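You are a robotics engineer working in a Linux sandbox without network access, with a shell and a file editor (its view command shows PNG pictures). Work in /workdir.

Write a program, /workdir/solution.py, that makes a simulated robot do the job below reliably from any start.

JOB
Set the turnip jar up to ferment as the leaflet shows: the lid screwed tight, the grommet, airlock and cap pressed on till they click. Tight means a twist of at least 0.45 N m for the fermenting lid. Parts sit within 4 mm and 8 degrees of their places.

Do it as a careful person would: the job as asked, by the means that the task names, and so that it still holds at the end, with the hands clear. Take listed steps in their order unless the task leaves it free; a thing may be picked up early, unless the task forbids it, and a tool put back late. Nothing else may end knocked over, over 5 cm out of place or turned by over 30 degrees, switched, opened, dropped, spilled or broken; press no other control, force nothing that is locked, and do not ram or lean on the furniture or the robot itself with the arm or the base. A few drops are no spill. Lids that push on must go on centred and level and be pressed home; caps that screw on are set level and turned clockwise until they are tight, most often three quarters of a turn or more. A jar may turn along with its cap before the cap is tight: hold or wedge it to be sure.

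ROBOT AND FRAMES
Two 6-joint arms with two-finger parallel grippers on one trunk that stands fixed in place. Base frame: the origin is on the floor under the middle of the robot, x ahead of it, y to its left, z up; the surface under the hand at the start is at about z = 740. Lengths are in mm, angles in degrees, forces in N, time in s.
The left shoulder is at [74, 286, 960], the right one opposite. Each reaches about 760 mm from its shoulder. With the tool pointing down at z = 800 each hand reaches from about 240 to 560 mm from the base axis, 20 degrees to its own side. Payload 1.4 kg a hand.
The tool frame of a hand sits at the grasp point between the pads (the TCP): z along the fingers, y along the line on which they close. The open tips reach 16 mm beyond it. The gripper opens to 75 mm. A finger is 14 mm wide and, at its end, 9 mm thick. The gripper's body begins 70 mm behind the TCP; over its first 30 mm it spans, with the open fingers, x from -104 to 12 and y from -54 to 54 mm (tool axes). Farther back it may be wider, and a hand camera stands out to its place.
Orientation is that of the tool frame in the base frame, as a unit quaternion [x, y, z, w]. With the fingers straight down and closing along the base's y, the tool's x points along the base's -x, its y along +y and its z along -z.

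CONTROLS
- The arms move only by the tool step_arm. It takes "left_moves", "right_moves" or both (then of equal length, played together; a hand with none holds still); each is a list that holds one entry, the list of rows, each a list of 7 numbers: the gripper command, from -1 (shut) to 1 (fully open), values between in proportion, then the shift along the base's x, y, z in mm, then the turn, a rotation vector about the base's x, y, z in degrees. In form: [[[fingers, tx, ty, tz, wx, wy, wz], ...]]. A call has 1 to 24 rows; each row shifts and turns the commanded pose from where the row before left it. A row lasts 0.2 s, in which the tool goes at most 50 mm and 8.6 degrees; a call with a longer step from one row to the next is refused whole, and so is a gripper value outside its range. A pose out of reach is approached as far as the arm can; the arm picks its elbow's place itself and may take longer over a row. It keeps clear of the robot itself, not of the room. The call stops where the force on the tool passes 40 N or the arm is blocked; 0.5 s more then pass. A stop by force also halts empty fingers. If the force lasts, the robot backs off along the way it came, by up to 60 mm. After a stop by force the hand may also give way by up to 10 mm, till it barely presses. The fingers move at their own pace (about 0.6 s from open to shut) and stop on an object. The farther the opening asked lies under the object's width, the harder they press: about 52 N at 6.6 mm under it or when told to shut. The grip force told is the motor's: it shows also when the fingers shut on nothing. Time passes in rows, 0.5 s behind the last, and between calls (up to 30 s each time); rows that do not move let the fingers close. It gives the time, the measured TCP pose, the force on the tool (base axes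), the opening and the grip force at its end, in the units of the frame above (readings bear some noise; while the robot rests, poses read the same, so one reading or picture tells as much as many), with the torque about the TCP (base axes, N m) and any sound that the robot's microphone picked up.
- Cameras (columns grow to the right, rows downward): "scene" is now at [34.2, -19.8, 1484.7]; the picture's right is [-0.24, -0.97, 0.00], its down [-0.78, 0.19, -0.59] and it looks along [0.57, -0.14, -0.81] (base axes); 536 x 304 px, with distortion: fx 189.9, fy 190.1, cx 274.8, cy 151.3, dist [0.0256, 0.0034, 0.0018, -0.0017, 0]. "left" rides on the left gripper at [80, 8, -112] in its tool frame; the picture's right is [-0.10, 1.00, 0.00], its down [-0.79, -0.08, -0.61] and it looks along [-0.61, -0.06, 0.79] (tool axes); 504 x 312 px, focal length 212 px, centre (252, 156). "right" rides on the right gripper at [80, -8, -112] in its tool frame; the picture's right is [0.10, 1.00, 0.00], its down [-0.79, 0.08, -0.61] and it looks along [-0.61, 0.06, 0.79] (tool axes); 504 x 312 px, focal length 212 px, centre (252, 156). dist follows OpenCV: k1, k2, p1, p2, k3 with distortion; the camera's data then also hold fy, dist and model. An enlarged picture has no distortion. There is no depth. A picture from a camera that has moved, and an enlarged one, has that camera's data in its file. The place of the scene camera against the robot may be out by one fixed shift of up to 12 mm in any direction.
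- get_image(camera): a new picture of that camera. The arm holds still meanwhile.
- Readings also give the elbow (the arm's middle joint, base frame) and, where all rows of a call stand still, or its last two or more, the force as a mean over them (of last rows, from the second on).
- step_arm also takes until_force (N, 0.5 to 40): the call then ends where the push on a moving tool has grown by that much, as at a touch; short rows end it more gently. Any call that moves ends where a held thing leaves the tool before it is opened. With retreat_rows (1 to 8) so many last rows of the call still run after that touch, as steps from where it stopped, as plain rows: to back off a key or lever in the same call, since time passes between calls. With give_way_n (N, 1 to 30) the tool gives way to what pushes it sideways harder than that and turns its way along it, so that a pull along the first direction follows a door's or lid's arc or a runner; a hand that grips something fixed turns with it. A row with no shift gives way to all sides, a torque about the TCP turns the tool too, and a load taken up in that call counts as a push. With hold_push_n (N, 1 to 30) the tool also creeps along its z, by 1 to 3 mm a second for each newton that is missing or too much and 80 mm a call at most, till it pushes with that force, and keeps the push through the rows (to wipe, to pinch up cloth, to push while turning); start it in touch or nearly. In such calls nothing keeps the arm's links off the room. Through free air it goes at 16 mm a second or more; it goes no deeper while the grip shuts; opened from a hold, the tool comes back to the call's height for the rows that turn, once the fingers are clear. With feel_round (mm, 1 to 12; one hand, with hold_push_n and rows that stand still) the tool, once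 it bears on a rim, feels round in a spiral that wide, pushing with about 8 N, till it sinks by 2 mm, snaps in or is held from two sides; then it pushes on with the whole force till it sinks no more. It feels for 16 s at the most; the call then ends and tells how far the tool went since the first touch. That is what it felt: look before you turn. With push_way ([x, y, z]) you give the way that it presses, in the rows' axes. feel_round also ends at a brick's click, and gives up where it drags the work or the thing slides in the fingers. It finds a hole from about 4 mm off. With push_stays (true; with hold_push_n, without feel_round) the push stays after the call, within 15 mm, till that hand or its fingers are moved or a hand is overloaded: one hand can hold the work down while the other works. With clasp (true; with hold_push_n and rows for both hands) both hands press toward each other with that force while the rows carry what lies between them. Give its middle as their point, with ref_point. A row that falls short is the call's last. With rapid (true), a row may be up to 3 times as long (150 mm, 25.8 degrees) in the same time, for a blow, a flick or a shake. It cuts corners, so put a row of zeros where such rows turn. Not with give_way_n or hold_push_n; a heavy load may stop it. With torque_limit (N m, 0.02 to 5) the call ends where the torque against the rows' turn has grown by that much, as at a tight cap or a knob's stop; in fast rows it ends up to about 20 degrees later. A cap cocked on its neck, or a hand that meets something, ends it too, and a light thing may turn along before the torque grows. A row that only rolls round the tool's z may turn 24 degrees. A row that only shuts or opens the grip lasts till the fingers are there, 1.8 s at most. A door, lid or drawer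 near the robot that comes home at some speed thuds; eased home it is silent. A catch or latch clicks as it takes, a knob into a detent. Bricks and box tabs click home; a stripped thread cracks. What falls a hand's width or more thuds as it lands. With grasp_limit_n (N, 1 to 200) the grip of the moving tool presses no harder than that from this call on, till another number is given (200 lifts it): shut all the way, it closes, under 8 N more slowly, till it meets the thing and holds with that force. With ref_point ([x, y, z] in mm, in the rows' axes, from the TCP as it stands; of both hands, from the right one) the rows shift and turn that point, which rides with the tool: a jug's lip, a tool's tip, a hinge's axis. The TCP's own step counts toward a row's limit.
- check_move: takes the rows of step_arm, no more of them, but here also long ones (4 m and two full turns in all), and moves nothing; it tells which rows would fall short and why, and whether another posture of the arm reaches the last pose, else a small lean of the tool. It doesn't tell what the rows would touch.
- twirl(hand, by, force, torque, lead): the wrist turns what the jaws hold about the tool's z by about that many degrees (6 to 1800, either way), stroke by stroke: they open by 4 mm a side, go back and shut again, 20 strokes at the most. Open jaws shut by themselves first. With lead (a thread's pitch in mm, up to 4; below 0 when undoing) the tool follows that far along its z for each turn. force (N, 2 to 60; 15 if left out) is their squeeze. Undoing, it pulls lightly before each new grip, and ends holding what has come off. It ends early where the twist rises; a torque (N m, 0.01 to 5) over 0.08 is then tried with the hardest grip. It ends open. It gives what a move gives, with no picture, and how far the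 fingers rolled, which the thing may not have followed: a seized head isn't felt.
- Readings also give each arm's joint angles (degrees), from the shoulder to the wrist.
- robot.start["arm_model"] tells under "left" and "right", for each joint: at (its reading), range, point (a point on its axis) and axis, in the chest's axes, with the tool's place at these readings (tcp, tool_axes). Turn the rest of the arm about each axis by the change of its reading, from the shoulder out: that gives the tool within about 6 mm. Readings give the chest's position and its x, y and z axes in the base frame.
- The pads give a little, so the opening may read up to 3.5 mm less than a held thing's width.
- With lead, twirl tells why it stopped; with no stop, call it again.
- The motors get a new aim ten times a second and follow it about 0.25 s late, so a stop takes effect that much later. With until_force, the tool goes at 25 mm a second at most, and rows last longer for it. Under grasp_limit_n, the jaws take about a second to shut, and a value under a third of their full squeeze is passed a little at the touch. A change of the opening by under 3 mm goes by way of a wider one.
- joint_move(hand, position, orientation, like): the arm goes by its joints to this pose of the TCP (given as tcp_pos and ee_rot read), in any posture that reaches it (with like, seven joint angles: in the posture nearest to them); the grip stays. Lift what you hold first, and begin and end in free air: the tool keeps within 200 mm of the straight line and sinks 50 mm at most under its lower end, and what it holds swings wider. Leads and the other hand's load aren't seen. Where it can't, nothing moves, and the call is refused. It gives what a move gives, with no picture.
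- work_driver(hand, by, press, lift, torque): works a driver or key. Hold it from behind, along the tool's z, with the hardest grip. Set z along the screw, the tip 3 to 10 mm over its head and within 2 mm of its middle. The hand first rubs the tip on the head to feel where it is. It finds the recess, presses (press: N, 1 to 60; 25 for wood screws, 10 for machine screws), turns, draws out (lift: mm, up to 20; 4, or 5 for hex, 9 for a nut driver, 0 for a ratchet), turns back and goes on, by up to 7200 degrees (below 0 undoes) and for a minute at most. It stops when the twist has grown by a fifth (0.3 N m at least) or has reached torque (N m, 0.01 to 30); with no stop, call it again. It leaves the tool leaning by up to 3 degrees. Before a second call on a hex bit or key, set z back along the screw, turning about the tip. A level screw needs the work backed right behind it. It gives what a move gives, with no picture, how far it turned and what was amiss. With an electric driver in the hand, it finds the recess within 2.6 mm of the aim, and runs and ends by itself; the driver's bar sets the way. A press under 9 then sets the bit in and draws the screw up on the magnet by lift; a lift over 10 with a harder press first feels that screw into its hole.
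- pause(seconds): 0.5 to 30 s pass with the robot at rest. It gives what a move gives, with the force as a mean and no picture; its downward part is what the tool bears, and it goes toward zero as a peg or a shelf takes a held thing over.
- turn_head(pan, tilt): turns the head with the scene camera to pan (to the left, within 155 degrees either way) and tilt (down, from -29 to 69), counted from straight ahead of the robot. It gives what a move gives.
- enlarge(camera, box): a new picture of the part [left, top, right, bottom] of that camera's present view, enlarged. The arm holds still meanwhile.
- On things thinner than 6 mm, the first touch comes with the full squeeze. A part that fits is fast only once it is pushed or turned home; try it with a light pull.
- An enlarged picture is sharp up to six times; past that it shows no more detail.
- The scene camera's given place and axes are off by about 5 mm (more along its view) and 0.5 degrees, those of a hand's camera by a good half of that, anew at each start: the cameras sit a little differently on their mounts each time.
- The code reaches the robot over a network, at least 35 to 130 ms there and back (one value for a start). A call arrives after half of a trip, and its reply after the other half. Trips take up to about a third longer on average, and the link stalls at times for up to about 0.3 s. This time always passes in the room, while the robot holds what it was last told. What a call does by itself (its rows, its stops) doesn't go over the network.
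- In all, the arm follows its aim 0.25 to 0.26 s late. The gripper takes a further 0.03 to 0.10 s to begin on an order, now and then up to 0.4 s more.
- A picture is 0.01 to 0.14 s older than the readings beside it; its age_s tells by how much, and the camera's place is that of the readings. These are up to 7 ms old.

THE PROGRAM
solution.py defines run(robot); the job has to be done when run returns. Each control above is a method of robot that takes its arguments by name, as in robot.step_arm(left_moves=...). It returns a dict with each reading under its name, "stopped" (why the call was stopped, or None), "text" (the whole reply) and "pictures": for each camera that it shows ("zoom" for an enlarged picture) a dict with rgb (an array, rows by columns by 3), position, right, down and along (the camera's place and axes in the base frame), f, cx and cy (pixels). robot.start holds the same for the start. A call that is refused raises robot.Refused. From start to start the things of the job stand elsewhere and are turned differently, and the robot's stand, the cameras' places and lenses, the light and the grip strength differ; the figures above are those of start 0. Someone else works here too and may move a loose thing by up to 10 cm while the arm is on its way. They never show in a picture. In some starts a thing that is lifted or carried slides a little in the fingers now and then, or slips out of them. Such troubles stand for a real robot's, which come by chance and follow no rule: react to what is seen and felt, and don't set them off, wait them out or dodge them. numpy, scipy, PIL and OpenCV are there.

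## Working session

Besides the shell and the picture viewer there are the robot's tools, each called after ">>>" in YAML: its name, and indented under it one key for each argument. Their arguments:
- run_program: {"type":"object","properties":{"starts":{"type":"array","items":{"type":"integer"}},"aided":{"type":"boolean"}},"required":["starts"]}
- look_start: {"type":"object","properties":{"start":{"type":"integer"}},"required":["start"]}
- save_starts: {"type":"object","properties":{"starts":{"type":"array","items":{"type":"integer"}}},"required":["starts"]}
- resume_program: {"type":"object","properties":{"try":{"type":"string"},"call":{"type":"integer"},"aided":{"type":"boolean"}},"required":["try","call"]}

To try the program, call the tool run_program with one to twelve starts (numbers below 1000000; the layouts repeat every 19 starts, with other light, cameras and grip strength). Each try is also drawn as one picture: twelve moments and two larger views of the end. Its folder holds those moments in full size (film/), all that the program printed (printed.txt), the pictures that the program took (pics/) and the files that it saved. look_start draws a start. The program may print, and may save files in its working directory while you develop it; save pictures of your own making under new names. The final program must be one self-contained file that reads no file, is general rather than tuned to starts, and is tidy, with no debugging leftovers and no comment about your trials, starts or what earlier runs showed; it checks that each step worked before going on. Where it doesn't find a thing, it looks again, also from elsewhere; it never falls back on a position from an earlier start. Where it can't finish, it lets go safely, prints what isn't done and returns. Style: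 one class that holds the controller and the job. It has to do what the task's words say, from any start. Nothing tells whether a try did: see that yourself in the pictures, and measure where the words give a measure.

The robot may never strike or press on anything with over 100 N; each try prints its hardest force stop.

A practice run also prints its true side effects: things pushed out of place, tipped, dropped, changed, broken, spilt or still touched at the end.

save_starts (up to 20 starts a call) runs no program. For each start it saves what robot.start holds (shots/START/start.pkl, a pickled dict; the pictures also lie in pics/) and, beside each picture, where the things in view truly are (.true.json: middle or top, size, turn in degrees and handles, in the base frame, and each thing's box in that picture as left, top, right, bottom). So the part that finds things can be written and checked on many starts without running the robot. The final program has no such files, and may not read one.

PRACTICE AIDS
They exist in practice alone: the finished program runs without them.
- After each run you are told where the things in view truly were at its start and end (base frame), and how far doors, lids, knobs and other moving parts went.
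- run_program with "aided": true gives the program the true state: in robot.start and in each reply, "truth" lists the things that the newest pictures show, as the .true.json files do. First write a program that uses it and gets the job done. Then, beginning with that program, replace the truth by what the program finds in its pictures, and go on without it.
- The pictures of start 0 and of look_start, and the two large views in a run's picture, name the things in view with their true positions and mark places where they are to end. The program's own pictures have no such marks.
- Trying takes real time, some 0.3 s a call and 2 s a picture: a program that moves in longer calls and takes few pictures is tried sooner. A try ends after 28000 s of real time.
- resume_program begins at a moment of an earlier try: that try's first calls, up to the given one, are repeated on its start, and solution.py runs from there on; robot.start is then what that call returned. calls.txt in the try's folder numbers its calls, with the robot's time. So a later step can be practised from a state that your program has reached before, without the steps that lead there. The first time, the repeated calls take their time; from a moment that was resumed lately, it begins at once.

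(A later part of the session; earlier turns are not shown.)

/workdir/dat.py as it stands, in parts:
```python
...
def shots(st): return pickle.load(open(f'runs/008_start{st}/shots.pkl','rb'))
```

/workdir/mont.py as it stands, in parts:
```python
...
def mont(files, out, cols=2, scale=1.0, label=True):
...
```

View /workdir/tmp/a.png

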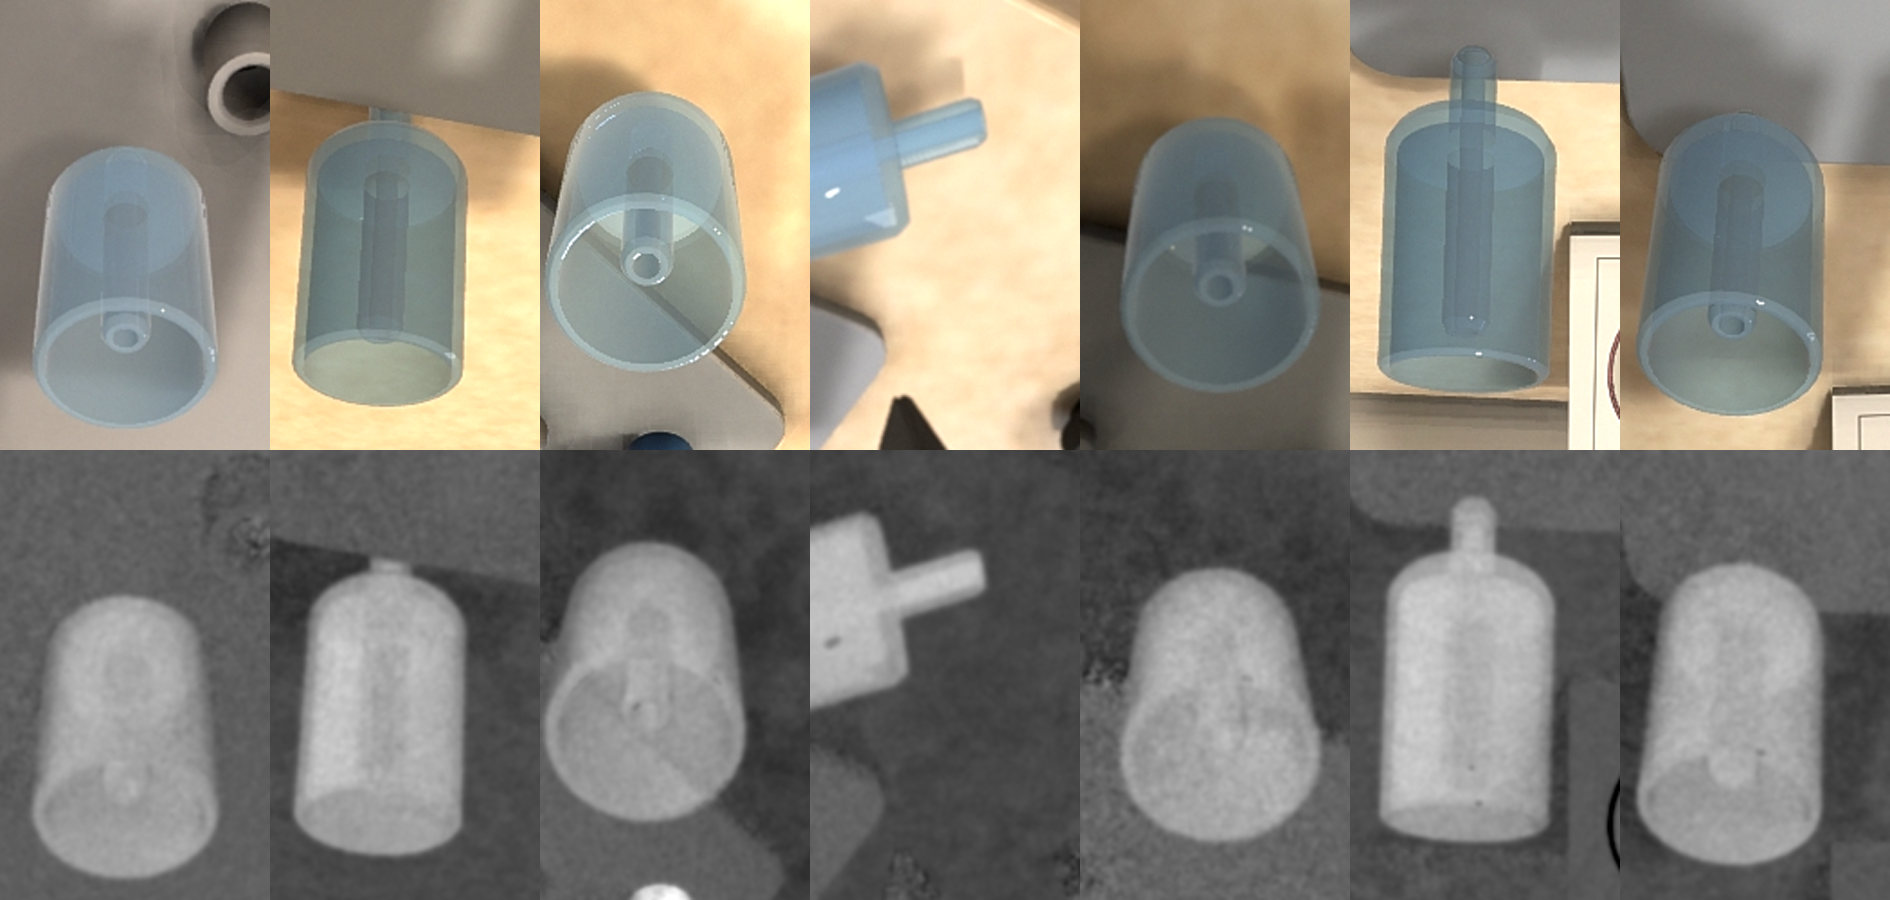

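```bash
cd /workdir && ls -la . src tmp | head -120
```

```text
.:
total 72
drwxr-xr-x  8 agent agent 4096 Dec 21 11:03 .
drwxr-xr-x 22 root  root  4096 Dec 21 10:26 ..
-rw-r--r--  1 agent agent 2121 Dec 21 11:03 calib_prof.py
-rw-r--r--  1 agent agent  573 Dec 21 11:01 dat.py
-rw-r--r--  1 agent agent 4796 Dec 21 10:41 devlib.py
-rw-r--r--  1 agent agent  776 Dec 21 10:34 kin.py
-rw-r--r--  1 agent agent  741 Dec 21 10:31 mont.py
drwxr-xr-x  2 agent agent 4096 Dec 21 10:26 pics
drwxr-xr-x 20 agent agent 4096 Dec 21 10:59 runs
drwxr-xr-x 21 agent agent 4096 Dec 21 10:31 shots
-rw-r--r--  1 agent agent 6990 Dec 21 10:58 solution.py
drwxr-xr-x  2 agent agent 4096 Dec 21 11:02 src
drwxr-xr-x  3 agent agent 4096 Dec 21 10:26 start0
drwxr-xr-x  2 agent agent 4096 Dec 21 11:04 tmp
-rw-r--r--  1 agent agent 1611 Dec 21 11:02 vdev.py

src:
total 40
drwxr-xr-x 2 agent agent 4096 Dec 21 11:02 .
drwxr-xr-x 8 agent agent 4096 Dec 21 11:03 ..
-rw-r--r-- 1 agent agent 1828 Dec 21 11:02 10_geom.py
-rw-r--r-- 1 agent agent 5892 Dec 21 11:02 20_shapes.py
-rw-r--r-- 1 agent agent 9907 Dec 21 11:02 30_vision.py
-rw-r--r-- 1 agent agent 2165 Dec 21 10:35 base_dev.py
-rw-r--r-- 1 agent agent 2631 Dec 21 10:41 kin_dev.py

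tmp:
total 54060
drwxr-xr-x 2 agent agent     4096 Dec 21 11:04 .
drwxr-xr-x 8 agent agent     4096 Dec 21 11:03 ..
-rw-r--r-- 1 agent agent 53849269 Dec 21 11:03 R.pkl
-rw-r--r-- 1 agent agent  1498571 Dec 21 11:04 a.png
```

```bash
cd /workdir && cat src/10_geom.py src/20_shapes.py src/30_vision.py
```

```text
import itertools
from types import SimpleNamespace as Data

import cv2
import numpy as np
from scipy.spatial.transform import Rotation

UP = np.array([0.0, 0.0, 1.0])
TABLE = 740.0
BOARD = 8.0


# ---------------------------------------------------------------- geometry

def norm(v):
    return float(np.linalg.norm(v))


def unit(v):
    v = np.asarray(v, float)
    return v / np.maximum(np.linalg.norm(v, axis=-1, keepdims=True), 1e-9)


def turn(vector):
    """Rotation matrix of a rotation vector in degrees."""
    return cv2.Rodrigues(np.radians(np.asarray(vector, float)))[0]


def turn_of(matrix):
    """Rotation vector of a rotation matrix, in degrees."""
    return np.degrees(Rotation.from_matrix(matrix).as_rotvec())


def angle(a, b):
    return float(np.degrees(np.arccos(np.clip(unit(a) @ unit(b), -1, 1))))


def swing(a, b):
    """The shortest rotation vector that takes direction a to direction b."""
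    across = np.cross(unit(a), unit(b))
    return (unit(across) if norm(across) > 1e-6 else frame(a)[:, 0]) * angle(a, b)


def frame(axis):
    """A right-handed frame whose third column is the axis."""
    z = unit(axis)
    x = np.eye(3)[0 if abs(z[0]) < 0.8 else 1]
    x = unit(x - z * (x @ z))
    return np.array([x, np.cross(z, x), z]).T


def level(heading):
    """The level unit vector with this heading in degrees."""
    return np.array([np.cos(np.radians(heading)), np.sin(np.radians(heading)), 0.0])


def heading_of(v):
    return float(np.degrees(np.arctan2(v[1], v[0])))


def wrap(degrees):
    return (degrees + 180) % 360 - 180


def ramp(x, zero, one):
    return np.clip((x - zero) / (one - zero), 0, 1)


def pose(at, axis=UP):
    """Pose of a round part: its middle, and its axis, which points up once it is fitted."""
    return Data(at=np.array(at, float), axis=unit(axis))


# ---------------------------------------------------------------- the parts

def shape(outline, creases=(), clear=False):
    """A solid of revolution from its half section (radius, height), with its middle as origin.

    Creases are the corners of the section that show as edges inside the silhouette.
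    """
    section = np.array(outline, float)
    height = section[:, 1].max()
    section[:, 1] -= height / 2
    return Data(section=section, creases=creases, clear=clear, height=height, radius=section[:, 0].max())


SHAPES = {
    'jar': shape([(0, 0), (48, 0), (52, 4), (52, 118), (43, 130), (43, 150), (0, 150)], (5,), clear=True),
    'follower': shape([(0, 0), (36, 0), (37.5, 1.5), (37.5, 3), (6, 4), (6, 45), (3, 48), (0, 48)]),
    'weight': shape([(9, 0), (25, 0), (27, 2), (27, 12), (25, 14), (9, 14), (7, 12), (7, 2)], (3, 6)),
    'gasket': shape([(35, 0), (37, 0), (38.5, 7), (45, 7), (45, 10), (35, 10)], (4, 5)),
    'lid': shape([(46, 0), (50, 0), (50, 22), (24, 22), (24, 36), (8, 36), (8, 18), (46, 18)], (0, 1, 2, 3, 4, 5)),
    'grommet': shape([(4.5, 0), (6.5, 0), (8, 2), (8, 10), (13, 10), (13, 21), (6.5, 21), (4.5, 19)], (0, 4, 5, 7)),
    'cup': shape([(0, 0), (3.5, 0), (4.5, 1.5), (4.5, 14), (15, 14), (18, 17), (18, 68), (0, 68)], (6,), clear=True),
    'bell': shape([(9, 0), (10.5, 0), (10.5, 33), (9.5, 34), (0, 34), (0, 32), (9, 32)], (0, 1, 2)),
    'cap': shape([(19, 0), (21, 0), (21, 13), (20, 14), (0, 14), (0, 12), (19, 12)], (0, 1, 2)),
}


def likeness(name, tone):
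    """How much each pixel has the colour of a part, from 0 to 1.

    A tone is lightness, red over green and blue over green, as logs relative to the table top.
    """
    light, u, v = tone[..., 0], tone[..., 1], tone[..., 2]
    if name == 'turnips':
        return ramp(u, 0.3, 0.6) * ramp(v - 0.35 * u, -0.03, 0.07)
    if name == 'follower':
        return ramp(-u - v, 0.3, 0.6) * ramp(-u, 0.12, 0.25)
    if name == 'weight':
        return ramp(u + 0.6 * v, 0.06, 0.13) * ramp(u, 0.58, 0.45) * ramp(v, 0.25, 0.15) * ramp(light, -0.1, -0.25)
    if name == 'gasket':
        return ramp(u, 0.25, 0.4) * ramp(v + 0.25 * u, 0.04, -0.08)
    if name == 'cap':
        return ramp(u, 0.35, 0.6) * ramp(v - 0.35 * u, 0.07, -0.03) * ramp(v + 0.25 * u, -0.03, 0.07)
    if name == 'bell':
        return ramp(v - u, 0.68, 0.9)
    if name == 'cup':
        return ramp(-u, 0.14, 0.22) * ramp(v, 0.0, 0.12) * ramp(light, -1.4, -1.1)
    if name == 'grommet':
        return ramp(light, -0.95, -1.35) * ramp(np.hypot(u + 0.1, v - 0.17), 0.45, 0.3)
    if name == 'lid':
        return ramp(np.hypot(u + 0.08, v - 0.14), 0.2, 0.12) * ramp(light, -0.9, -0.5)
    return ramp(-u - 0.6 * v, 0.0, 0.15)


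def first_hit(body, origin, rays):
    """Distance along each ray to a solid of revolution, all in the solid's own frame."""
    (r0, z0), (r1, z1) = body.section.T[:, :, None], np.roll(body.section, -1, 0).T[:, :, None]
    z1 = np.where(abs(z1 - z0) < 1e-3, z0 + 1e-3, z1)
    slope = (r1 - r0) / (z1 - z0)
    here = r0 + slope * (origin[2] - z0)
    rate = slope * rays[:, 2]
    a = rays[:, 0] ** 2 + rays[:, 1] ** 2 - rate ** 2
    b = rays[:, :2] @ origin[:2] - here * rate
    c = origin[:2] @ origin[:2] - here ** 2
    with np.errstate(invalid='ignore', divide='ignore'):
        root = np.sqrt(b * b - a * c)
        t = np.array([(-b - root) / a, (-b + root) / a])
        share = (origin[2] + t * rays[:, 2] - z0) / (z1 - z0)
        return np.where((share >= 0) & (share <= 1) & (t > 0), t, np.inf).min((0, 1))


def hits(name, at, eye, points):
    """Distance from the eye to a part along the rays through these points."""
    axes = frame(at.axis)
    return first_hit(SHAPES[name], (eye - at.at) @ axes, unit(points - eye) @ axes)


def contour(name, at, eye, spacing):
    """The edges that a part shows from the eye: points, outward directions, and which lie on its silhouette."""
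    body, axes = SHAPES[name], frame(at.axis)
    eye = (eye - at.at) @ axes
    points, along, corner = [], [], []
    for i, ((r, z), (r1, z1)) in enumerate(zip(body.section, np.roll(body.section, -1, 0))):
        if r > 0:
            a = np.linspace(0, 2 * np.pi, max(10, int(2 * np.pi * r / spacing)), endpoint=False)
            points.append(np.stack([r * np.cos(a), r * np.sin(a), np.full_like(a, z)], 1))
            along.append(np.stack([-np.sin(a), np.cos(a), 0 * a], 1))
            corner.append(np.full(len(a), i))
        if r > 0 and r1 > 0 and z1 - z > 2.5:
            cos = (r + (r1 - r) / (z1 - z) * (eye[2] - z)) / max(np.hypot(*eye[:2]), 1e-6)
            count = int(np.ceil((z1 - z) / spacing))
            share = (np.arange(count)[:, None] + 0.5) / count
            for side in (-1, 1) if abs(cos) < 1 else ():
                a = np.arctan2(eye[1], eye[0]) + side * np.arccos(cos)
                p0, p1 = np.array([[k * np.cos(a), k * np.sin(a), h] for k, h in ((r, z), (r1, z1))])
                points.append(p0 + share * (p1 - p0))
                along.append(np.tile(unit(p1 - p0), (count, 1)))
                corner.append(np.full(count, -1 - i))
    points, along, corner = np.vstack(points), np.vstack(along), np.concatenate(corner)
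    out = unit(np.cross(along, points - eye))
    depth = np.linalg.norm(points - eye, axis=1)
    plus, minus = (first_hit(body, eye, unit(points + side * 0.12 * out - eye)) for side in (1, -1))
    silhouette = np.isinf(plus) != np.isinf(minus)
    out[np.isinf(minus)] *= -1
    in_view = np.maximum(plus, minus) > depth - 0.6
    step = np.maximum(plus, minus) > np.minimum(plus, minus) + 6
    crease = np.isin(corner, body.creases)
    keep = silhouette | (crease & (in_view | body.clear)) | (step & in_view & (np.minimum(plus, minus) > depth - 5))
    return Data(points=points[keep] @ axes.T + at.at, out=out[keep] @ axes.T, silhouette=silhouette[keep],
                corner=corner[keep])


# ---------------------------------------------------------------- pictures

def make_view(picture, table_colour):
    """A picture with its camera, and with its colours taken relative to the table's."""
    rgb = cv2.GaussianBlur(picture['rgb'].astype(np.float32), (0, 0), 0.8)
    logs = np.log((cv2.GaussianBlur(rgb, (0, 0), 0.8) + 5) / np.float32(table_colour + 5))
    tone = np.dstack([logs[..., 1], logs[..., 0] - logs[..., 1], logs[..., 2] - logs[..., 1]])
    return Data(rgb=rgb / np.float32(table_colour), tone=tone, eye=np.array(picture['position'], float),
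                axes=np.array([picture['right'], picture['down'], picture['along']], float), f=picture['f'],
                centre=np.array([picture['cx'], picture['cy']]) - 0.5, size=np.array(rgb.shape[1::-1]),
                hidden=np.zeros(rgb.shape[:2], np.float32), alike={})


def table_colour_in(rgb):
    """The colour of the table top: the commonest light, warm colour of a picture."""
    pixels = cv2.blur(rgb.astype(np.float32), (5, 5)).reshape(-1, 3) + 1
    pixels = pixels[pixels[:, 1] > 0.6 * np.percentile(pixels[:, 1], 80)]
    chroma = np.log(pixels[:, [0, 2]] / pixels[:, [1]])
    warmth = chroma[:, 0] - chroma[:, 1]
    centre = np.median(chroma[warmth > np.percentile(warmth, 60)], 0)
    for _ in range(8):
        near = np.linalg.norm(chroma - centre, axis=1) < 0.05
        if not near.any():
            return np.median(pixels, 0)
        centre = chroma[near].mean(0)
    green = np.percentile(pixels[near, 1], 65)
    return green * np.exp([centre[0], 0, centre[1]])


def project(view, points):
    local = (np.asarray(points) - view.eye) @ view.axes.T
    return view.centre + view.f * local[..., :2] / np.maximum(local[..., 2:], 1.0)


def ray(view, pixel):
    return np.append((np.asarray(pixel) - view.centre) / view.f, 1) @ view.axes


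def on_plane(view, pixel, height):
    direction = ray(view, pixel)
    return view.eye + direction * (height - view.eye[2]) / direction[2]


def pixel_size(view, point):
    return max(float((point - view.eye) @ view.axes[2]), 20.0) / view.f


def sample(image, pixels):
    pixels = np.asarray(pixels, np.float32)
    flat = pixels.reshape(len(pixels), -1, 2)
    found = cv2.remap(image, flat, None, cv2.INTER_LINEAR, borderMode=cv2.BORDER_REPLICATE)
    return found.reshape(pixels.shape[:-1] + image.shape[2:])


def in_sight(view, pixels, border=3):
    inside = ((pixels > border) & (pixels < view.size - 1 - border)).all(-1)
    return inside & (sample(view.hidden, pixels) < 0.3)


def alike(view, name):
    if name not in view.alike:
        view.alike[name] = likeness(name, view.tone).astype(np.float32)
    return view.alike[name]


def edges_in_view(name, at, view, others=(), count=130):
    """The contour of a part in a picture, without what the fingers and other parts hide."""
    body = SHAPES[name]
    edges = contour(name, at, view.eye, (2 * np.pi * body.radius + 2 * body.height) / count)
    edges.pixels = project(view, edges.points)
    edges.normal = unit(project(view, edges.points + 0.1 * edges.out) - edges.pixels)
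    edges.total = len(edges.pixels)
    keep = in_sight(view, edges.pixels) if edges.total else np.zeros(0, bool)
    depth = np.linalg.norm(edges.points - view.eye, axis=1)
    for other, other_at in others:
        if not SHAPES[other].clear:
            for side in (-0.8, 0.8):
                keep &= hits(other, other_at, view.eye, edges.points + side * edges.out) > depth - 1.5
    for key in ('points', 'out', 'silhouette', 'corner', 'pixels', 'normal'):
        setattr(edges, key, getattr(edges, key)[keep])
    return edges


def find_edges(name, view, edges, reach):
    """For each contour point, the offset in pixels to the likeliest edge across it, and how clear that is."""
    half = int(2.2 * reach) + 5
    steps = np.arange(-half, half + 1.0)
    line = edges.pixels[:, None] + steps[:, None] * edges.normal[:, None]
    beside = 1.3 * edges.normal[:, None, ::-1] * [1, -1]
    across = lambda image: sum(sample(image, line + k * beside) for k in (-1, 0, 1)) / 3
    if name == 'jar':
        tint = across(view.tone) @ np.float32([0, -1, -0.6])
        slope = -np.gradient(tint, axis=1)
        slope = np.where(edges.silhouette[:, None], np.maximum(slope, 0), abs(slope))
        strength = slope / (slope + 0.012) * np.clip(0.06 / (slope + 1e-6), 0, 1)
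    else:
        rgb, like = across(view.rgb), across(alike(view, name))
        change = np.gradient(rgb, axis=1)
        grey = change.mean(2)
        slope = np.sqrt(grey ** 2 + 3 * ((change - grey[..., None]) ** 2).sum(2))
        relative = slope / (rgb.mean(2) + 0.15)
        inner, outer = np.roll(like, 3, 1), np.roll(like, -3, 1)
        rim = inner * (0.75 if name == 'lid' else 0.3) + (0.25 if name == 'lid' else 0.7) * np.maximum(inner - outer, 0)
        strength = relative / (relative + 0.015) * np.where(edges.silhouette[:, None], rim, np.maximum(inner, outer))
    peak = (slope >= np.roll(slope, 1, 1)) & (slope > np.roll(slope, -1, 1)) & (abs(steps) <= half - 4)
    peak &= in_sight(view, line, 1)
    best = np.argmax(peak * strength * np.exp(-0.5 * (steps / reach) ** 2), 1).clip(1, len(steps) - 2)
    rows = np.arange(len(best))
    before, top, after = (slope[rows, best + k] for k in (-1, 0, 1))
    offset = steps[best] + np.clip(0.5 * (after - before) / (2 * top - before - after + 1e-9), -0.5, 0.5)
    return offset, (peak * strength)[rows, best]


def fit(name, start, views, others=(), slack=4.0, lean=12.0, play=(30.0, 30.0, 30.0)):
    """Move a part's model till its edges lie on those in the pictures.

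    The start may be off by slack (mm) in the picture. The axis is held to the start's within
    about lean degrees, and the middle within play (mm along x, y and z).
    """
    at = pose(start.at, start.axis)
    prior = np.diag(1 / np.square([*play, np.radians(lean), np.radians(lean)]))
    tilts = frame(start.axis)[:, :2].T
    spread = np.linalg.inv(prior)
    for share in (1, 1, 0.7, 0.5, 0.35, 0.25, 0.15, 0.1, 0, 0, 0):
        normal, moment, marks, total = prior.copy(), np.zeros(5), [], 0
        for view in views:
            edges = edges_in_view(name, at, view, others)
            total += edges.total
            if len(edges.pixels) < 8:
                continue
            size = pixel_size(view, at.at)
            reach = min(max(share * slack / size, 1.3), 30)
            offset, strength = find_edges(name, view, edges, reach)
            shifts = [np.tile(e, (len(offset), 1)) for e in np.eye(3)]
            shifts += [np.cross(t, edges.points - at.at) for t in tilts]
            rows = np.stack([((project(view, edges.points + 0.01 * s) - edges.pixels) * edges.normal).sum(1) * 100
                             for s in shifts], 1)
            weight = strength ** 2 / (1 + (offset / (0.6 * reach)) ** 2) / max(0.8 * reach, 1.5) ** 2
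            normal += rows.T @ (rows * weight[:, None])
            moment += rows.T @ (offset * weight)
            marks.append(np.minimum(strength / 0.45, 1) * np.exp(-0.5 * (offset / max(1.0, 0.25 / size)) ** 2))
        if not marks:
            return Data(at=at.at, axis=at.axis, score=0.0, seen=0.0, evidence=-1.0, spread=spread)
        off = np.append(at.at - start.at, tilts @ np.radians(swing(start.axis, at.axis)))
        spread = np.linalg.inv(normal)
        step = spread @ (moment - prior @ off)
        at = pose(at.at + step[:3], turn(np.degrees(step[3:] @ tilts)) @ at.axis)
    marks = np.concatenate(marks)
    return Data(at=at.at, axis=at.axis, score=float(marks.mean()), seen=len(marks) / total,
                evidence=float((marks - 0.45).sum()) / 130, spread=spread)


def search(name, guess, view, reach, others=(), count=1):
    """The likeliest places of a part within reach (mm) of a guess, by sliding its contour over a picture."""
    edges = contour(name, guess, view.eye, (2 * np.pi * SHAPES[name].radius + 2 * SHAPES[name].height) / 70)
    pixels = project(view, edges.points)
    normal = unit(project(view, edges.points + 0.1 * edges.out) - pixels)
    size = pixel_size(view, guess.at)
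    scale = min(1.0, 44 * size / max(2 * SHAPES[name].radius, SHAPES[name].height) * (1.6 if name == 'lid' else 1))
    shrink = lambda image: cv2.resize(image, None, fx=scale, fy=scale, interpolation=cv2.INTER_AREA)
    slopes = lambda image: [cv2.Sobel(image, cv2.CV_32F, *d) / 8 for d in ((1, 0), (0, 1))]
    like, free = shrink(alike(view, name)), 1 - shrink(view.hidden)
    (lx, ly), (gx, gy) = slopes(cv2.GaussianBlur(like, (0, 0), 1.2)), slopes(shrink(view.tone[..., 0]))
    far = int(min(reach / size * scale, max(like.shape))) + 1
    total, maps = np.zeros((2 * far + 1, 2 * far + 1), np.float32), {}
    for pixel, direction, silhouette in zip((pixels + 0.5) * scale - 0.5, normal, edges.silhouette):
        key = (int(round(heading_of(direction) / 22.5)) % 16, bool(silhouette))
        if key not in maps:
            nx, ny, _ = level(22.5 * key[0])
            grey = np.maximum(abs(gx * nx + gy * ny) - 0.7 * abs(gx * ny - gy * nx), 0)
            grey = cv2.GaussianBlur(np.float32(grey / (grey + 0.03)), (0, 0), 1.0) * cv2.dilate(like, np.ones((5, 5)))
            rim = np.clip(-4 * (lx * nx + ly * ny), -0.5, 1) * key[1] * (0.3 if name == 'lid' else 1)
            maps[key] = np.float32((grey + rim) * free + 0.15 * (1 - free))
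        shift = np.float32([[1, 0, far - pixel[0]], [0, 1, far - pixel[1]]])
        total += cv2.warpAffine(maps[key], shift, total.shape, flags=cv2.INTER_NEAREST)
    found = []
    for _ in range(count):
        _, best, _, (x, y) = cv2.minMaxLoc(total)
        pixel = project(view, guess.at) + (np.array([x, y]) - far) / scale
        place = pose(view.eye + ray(view, pixel) * size * view.f, guess.axis)
        place.score = best / len(pixels)
        found.append(place)
        cv2.circle(total, (x, y), 10, -1e3, -1)
    return found
```

```bash
cd /workdir && cat src/base_dev.py src/kin_dev.py vdev.py dat.py mont.py calib_prof.py
```

```text
import numpy as np, pickle, cv2, time
from scipy.spatial.transform import Rotation as Rot
np.set_printoptions(precision=1,suppress=True,linewidth=170)
def rotv(v): return cv2.Rodrigues(np.radians(np.asarray(v,float)).reshape(3,1))[0]
def vrot(R): return np.degrees(Rot.from_matrix(R).as_rotvec())
DOWN=np.diag([-1.,1,-1])
def tool(head,tilt): return rotv([0,0,head])@rotv([0,-tilt,0])@DOWN
class Dev:
    def __init__(s,robot):
        s.r=robot; s.last=robot.start; s.g={'left':1,'right':1}; s.shots=[]; s.truth=robot.start.get('truth')
    def pose(s,h): return np.array(s.last[h+'_tcp_pos']),Rot.from_quat(s.last[h+'_ee_rot']).as_matrix()
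    def step(s,h,rows,**k):
        s.last=s.r.step_arm(**{h+'_moves':[[list(map(float,r)) for r in rows]]},**k); return s.last
    def go(s,h,p,R=None,v=30,**k):
        p0,R0=s.pose(h); R=R0 if R is None else R
        d=np.array(p)-p0; w=vrot(R@R0.T); n=int(max(1,np.ceil(np.linalg.norm(d)/v),np.ceil(np.linalg.norm(w)/7)))
        rows=[[s.g[h],*(d/n),*(w/n)]]*n
        for i in range(0,n,24): s.step(h,rows[i:i+24],**k)
        p1,R1=s.pose(h); print('go',h,np.array(p),'err',p1-p,vrot(R1@R.T),'F',s.last[h+'_force'],s.last['stopped'],'q',s.last[h+'_joint angles'])
    def grip(s,h,g,**k):
        s.g[h]=g; s.step(h,[[g,0,0,0,0,0,0]],**k); print('grip',g,s.last[h+'_finger_gap'],s.last[h+'_grip_force'])
    def pic(s,cam,tag,box=None):
        r=s.r.get_image(camera=cam) if box is None else s.r.enlarge(camera=cam,box=[float(b) for b in box])
        p=dict(r['pictures'][cam if box is None else 'zoom']); p['tag']=tag; p['cam']=cam; p['truth']=r.get('truth'); p['read']={k:v for k,v in s.last.items() if k not in('pictures','truth','arm_model')}
        s.shots.append(p); return p
    def zoom(s,cam,tag,full,X,size):
        d=np.array(X)-full['position']; z=d@full['along']; u=full['cx']+full['f']*(d@full['right'])/z; v=full['cy']+full['f']*(d@full['down'])/z
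        h=size*full['f']/z/2; w=h*1.62; H,W=full['rgb'].shape[:2]
        h=min(h,H/2);w=min(w,W/2);u=np.clip(u,w,W-w); v=np.clip(v,h,H-h)
        return s.pic(cam,tag,[u-w,v-h,u+w,v+h])
    def save(s): pickle.dump(s.shots,open('shots.pkl','wb'))
def rx(a): c,s=np.cos(a),np.sin(a); return np.array([[1,0,0],[0,c,-s],[0,s,c]])
def ry(a): c,s=np.cos(a),np.sin(a); return np.array([[c,0,s],[0,1,0],[-s,0,c]])
def rz(a): c,s=np.cos(a),np.sin(a); return np.array([[c,-s,0],[s,c,0],[0,0,1]])
SIDE={'left':1,'right':-1}
def fk(h,q,jac=False):
    sd=SIDE[h]; a=np.radians(q); P=[];A=[]
    p=np.array([60.,300*sd,960]); R=rz(-sd*a[0]); P.append(p);A.append([0,0,-sd])
    p=p+R@[20,0,0]; R=R@ry(a[1]); P.append(p);A.append(R[:,1])
    p=p+R@[0,0,264]; R=R@ry(a[2]-np.pi/2); P.append(p);A.append(R[:,1])
    p=p+R@[245,0,60]; R=R@ry(a[3]-np.pi/2); P.append(p);A.append(R[:,1])
    p=p+R@[0,0,-74]; R=R@rx(sd*(a[4]-np.pi/2)); P.append(p);A.append(sd*R[:,0])
    R=R@rz(sd*a[5]); P.append(p);A.append(sd*R[:,2])
    p=p+R@[-44,0,-166.3]; R=R@DOWN
    if not jac: return p,R
    A=np.array(A,float); return p,R,np.vstack([np.cross(A,p-np.array(P)).T,A.T])
def ik(h,p,R):
    sd=SIDE[h]; C=np.array(p)-R@[44,0,166.3]-[60,300*sd,960]; yaw=np.arctan2(C[1],C[0])
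    M=rz(-yaw)@R@DOWN; z=M[:,2]
    pitch=np.arctan2(z[0],z[2]); roll=-np.arcsin(np.clip(z[1],-1,1))
    N=rx(-roll)@ry(-pitch)@M; spin=np.arctan2(N[1,0],N[0,0])
    r=np.hypot(C[0],C[1])-20+74*np.sin(pitch); u=C[2]+74*np.cos(pitch); L=np.hypot(245,60); D=np.hypot(r,u)
    if D>264+L: return None
    inner=np.arccos((264**2+L*L-D*D)/(2*264*L)); q2=np.pi/2-np.arctan2(u,r)-np.arccos((264**2+D*D-L*L)/(2*264*D))
    q3=np.pi+np.arctan2(60,245)-inner
    return np.degrees([-sd*yaw,q2,q3,pitch-q2-q3+np.pi,np.pi/2+sd*roll,sd*spin])
class JDev(Dev):
    def __init__(s,robot):
        super().__init__(robot); s.cmd={h:s.q(h) for h in SIDE}; s.log=[]
    def q(s,h): return np.array(s.last[h+'_joint angles'])[[0,1,3,4,5,6]]
    def play(s,paths,**k):
        mv={}
        for h,path in paths.items():
            rows=[]; p0,R0=fk(h,s.cmd[h])
            for q in path:
                p,R=fk(h,q); rows.append([float(v) for v in (s.g[h],*(p-p0),*vrot(R@R0.T))]); p0,R0=p,R
            mv[h+'_moves']=[rows]; s.cmd[h]=np.array(path[-1],float)
        s.last=s.r.step_arm(**mv,**k)
        s.log.append(({h:s.cmd[h].copy() for h in SIDE},{k:v for k,v in s.last.items() if k not in('pictures','truth','text')}))
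        if s.last['stopped']: print('STOP',s.last['stopped'])
    def jgo(s,T,hold=0,step=3.):
        n=int(max(1,max(np.ceil(np.abs(T[h]-s.cmd[h]).max()/step) for h in T)))
        n=max([n]+[int(np.ceil(np.abs(T[h]-s.cmd[h])[1:4].sum()/6)) for h in T])
        P={h:[s.cmd[h]+(T[h]-s.cmd[h])*min(1,(i+1)/n) for i in range(n+hold)] for h in T}
        for i in range(0,n+hold,24): s.play({h:P[h][i:i+24] for h in T})
import pickle,glob,time
for f in ('10_geom','20_shapes','30_vision'): exec(open(f'/workdir/src/{f}.py').read())
from dat import *
from mont import mont
np.set_printoptions(precision=2,suppress=True,linewidth=200)
def finger_mask(v):
    d=(v.tone[...,0]<-1.0).astype(np.uint8); n,l=cv2.connectedComponents(d)
    m=np.isin(l,[k for k in set(l[-1]) if k]).astype(np.uint8); v.hidden=cv2.dilate(m,np.ones((7,7))).astype(np.float32)
def draw(p,v,L,sc=1):
    im=cv2.resize(p['rgb'][:,:,::-1].copy(),None,fx=sc,fy=sc,interpolation=cv2.INTER_CUBIC)
    for name,at in L:
        e=edges_in_view(name,at,v)
        for q,s in zip(e.pixels,e.silhouette): cv2.circle(im,tuple(np.int32(((q+.5)*sc-.5)*16)),12,(0,255,255) if s else (255,0,255),-1,cv2.LINE_AA,4)
    return im
def closeups():
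    out=[]
    for st in SET:
        S=shots(st); col={s['cam']:table_colour_in(s['rgb']) for s in S[9:11]}
        for s in S:
            if 'thing' in s and not s['tag'].endswith('full'): out.append((st,short(s['thing']),s,col[s['cam']],s['thing']))
    T={short(t):t for t in truth(6)}
    for r in('003','007'):
        S=pickle.load(open(f'runs/{r}_start6/shots.pkl','rb'))
        col={'right':table_colour_in([s for s in S if s['tag']=='cap_full'][0]['rgb']),'left':table_colour_in([s for s in S if s['tag']=='follower_full'][0]['rgb'])}
        for s in S:
            if s['tag'] in SHAPES and s['cam']!='scene':
                t=T[s['tag']]
                if s['tag']=='weight': t=dict(t,centre=[309,343,747] if r=='003' else [507,360,755])
                out.append((6,s['tag'],s,col[s['cam']],t))
    return out
import pickle,json,glob,numpy as np
def truth(st):
    d={}
    for f in glob.glob(f'shots/{st%19}/pics/*.true.json'):
        for t in json.load(open(f))['things']: d[t['name']+str(t['centre'])]=t
    for f in glob.glob(f'runs/008_start{st%19}/shots.pkl'):
        for t in pickle.load(open(f,'rb'))[0]['all']: d[t['name']+str(t['centre'])]=t
    return list(d.values())
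def short(t): return t['name'].split()[0] if 'board' in t['name'] else t['name'].split()[-1]
SET=(0,2,4,5,8,9,14,15,17,18)
def shots(st): return pickle.load(open(f'runs/008_start{st}/shots.pkl','rb'))
import sys, cv2, numpy as np
def mont(files, out, cols=2, scale=1.0, label=True):
    ims=[cv2.imread(f) if isinstance(f,str) else f for f in files]
    ims=[cv2.resize(i,None,fx=scale,fy=scale,interpolation=cv2.INTER_CUBIC) for i in ims]
    h=max(i.shape[0] for i in ims); w=max(i.shape[1] for i in ims)
    rows=(len(ims)+cols-1)//cols
    M=np.zeros((rows*h,cols*w,3),np.uint8)
    for k,i in enumerate(ims):
        r,c=divmod(k,cols); M[r*h:r*h+i.shape[0],c*w:c*w+i.shape[1]]=i
        if label and isinstance(files[k],str):
            cv2.putText(M,files[k].split('/')[-1][:-4],(c*w+3,r*h+12),0,0.4,(0,255,255),1)
    cv2.imwrite(out,M)
if __name__=='__main__':
    mont(sys.argv[4:],sys.argv[1],int(sys.argv[2]),float(sys.argv[3]))
from vdev import *
def calib(n,items,iters=7,fixr=None,verbose=True):
    B=SHAPES[n]; S0=B.section.copy(); K=len(S0)
    rs=sorted(set(S0[:,0])-{0.0,B.radius if fixr is None else fixr}); zs=sorted(set(S0[:,1]))[1:]
    NP=len(rs)+len(zs); x=np.zeros(NP)
    Mr=np.array([[S0[k,0]==r for r in rs]+[0]*len(zs) for k in range(K)],float); Mz=np.array([[0]*len(rs)+[S0[k,1]==z for z in zs] for k in range(K)],float)
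    for it in range(iters):
        A=np.eye(NP)*3; b=-x*3; sc=[]
        for m in items:
            v=m[0]; f=m[1]=fit(n,m[1],[v],m[2] if len(m)>2 else (),slack=1.2); sc.append(f.score)
            e=edges_in_view(n,f,v,m[2] if len(m)>2 else (),count=200)
            if len(e.pixels)<30: continue
            size=pixel_size(v,f.at); reach=max((1.2 if it<3 else 0.5)/size,1.5); o,s=find_edges(n,v,e,reach)
            d=lambda sh:((project(v,e.points+0.01*sh)-e.pixels)*e.normal).sum(1)*100
            rel=e.points-f.at; rad=unit(rel-np.outer(rel@f.axis,f.axis))
            Jp=np.stack([d(np.tile(k,(len(o),1))) for k in np.eye(3)]+[d(np.cross(t,rel)) for t in frame(f.axis)[:,:2].T],1)
            c=np.where(e.corner>=0,e.corner,-1-e.corner)
            Jx=d(rad)[:,None]*Mr[c]+(d(np.tile(f.axis,(len(o),1)))*(e.corner>=0))[:,None]*Mz[c]
            w=s**2/(1+(o/(0.6*reach))**2)
            Hp=np.linalg.inv(Jp.T@(Jp*w[:,None])+1e-3*np.eye(5)); C=Jx.T@(Jp*w[:,None])
            A+=Jx.T@(Jx*w[:,None])-C@Hp@C.T; b+=Jx.T@(o*w)-C@Hp@Jp.T@(o*w)
        x+=np.linalg.solve(A,b); B.section=S0+np.stack([Mr@x,Mz@x],1)
        if it==0: s0=np.mean(sc)
    print(n,round(s0,2),round(np.mean(sc),2),[tuple(map(float,p)) for p in np.round(B.section-[0,S0[:,1].min()],1)]); print('    sd',1/np.sqrt(np.diag(A))[:],rs,[float(z-S0[:,1].min()) for z in zs]) if verbose>1 else 0
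if __name__=='__main__':
    R=pickle.load(open('tmp/R.pkl','rb'))
    for n in list(SHAPES)[1:]:
        items=[]
        for st,m,s,col,t,f in R:
            if m==n and f.score>0.4:
                v=make_view(s,col)
                if n not in('cap','bell'): finger_mask(v)
                items.append([v,f])
        calib(n,items)
```

```bash
cd /workdir && cat > tmp/v1.py <<'E'
import sys; sys.path.insert(0,'/workdir')
from vdev import *
S=shots(0)
for i,s in enumerate(S): print(i,s['tag'],s['cam'],s['rgb'].shape,round(s['f']))
mont([S[i]['rgb'][:,:,::-1].copy() for i in (0,7,8,9)],'tmp/a.png',2,1.3)
E
python tmp/v1.py
```

```text
0 scene_full scene (304, 536, 3) 190
1 tile scene (306, 536, 3) 827
2 tile scene (306, 536, 3) 826
3 tile scene (306, 536, 3) 826
4 tile scene (306, 536, 3) 952
5 tile scene (306, 536, 3) 951
6 tile scene (306, 536, 3) 951
7 tile scene (306, 536, 3) 564
8 s_jar scene (306, 536, 3) 1248
9 fing1 left (312, 504, 3) 591
10 fing1 right (312, 504, 3) 591
11 fing-1 left (312, 504, 3) 591
12 fing-1 right (312, 504, 3) 591
13 turnip jar_full left (312, 504, 3) 212
14 turnip jar left (312, 504, 3) 314
15 stoneware weight_full left (312, 504, 3) 212
16 stoneware weight left (312, 504, 3) 565
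17 jar gasket_full left (312, 504, 3) 212
18 jar gasket left (312, 504, 3) 545
19 pickle follower_full left (312, 504, 3) 212
20 pickle follower left (312, 504, 3) 470
21 stoneware weight_full left (312, 504, 3) 212
22 stoneware weight left (312, 504, 3) 565
23 airlock cap_full right (312, 504, 3) 212
24 airlock cap right (312, 504, 3) 645
25 fermenting lid_full right (312, 504, 3) 212
26 fermenting lid right (312, 504, 3) 389
27 airlock cup_full right (312, 504, 3) 212
28 airlock cup right (312, 504, 3) 502
29 lid grommet_full right (312, 504, 3) 212
30 lid grommet right (312, 504, 3) 779
31 airlock bell_full right (312, 504, 3) 212
32 airlock bell right (312, 504, 3) 705
33 turnip jar_full right (312, 504, 3) 212
34 turnip jar right (312, 504, 3) 314
```

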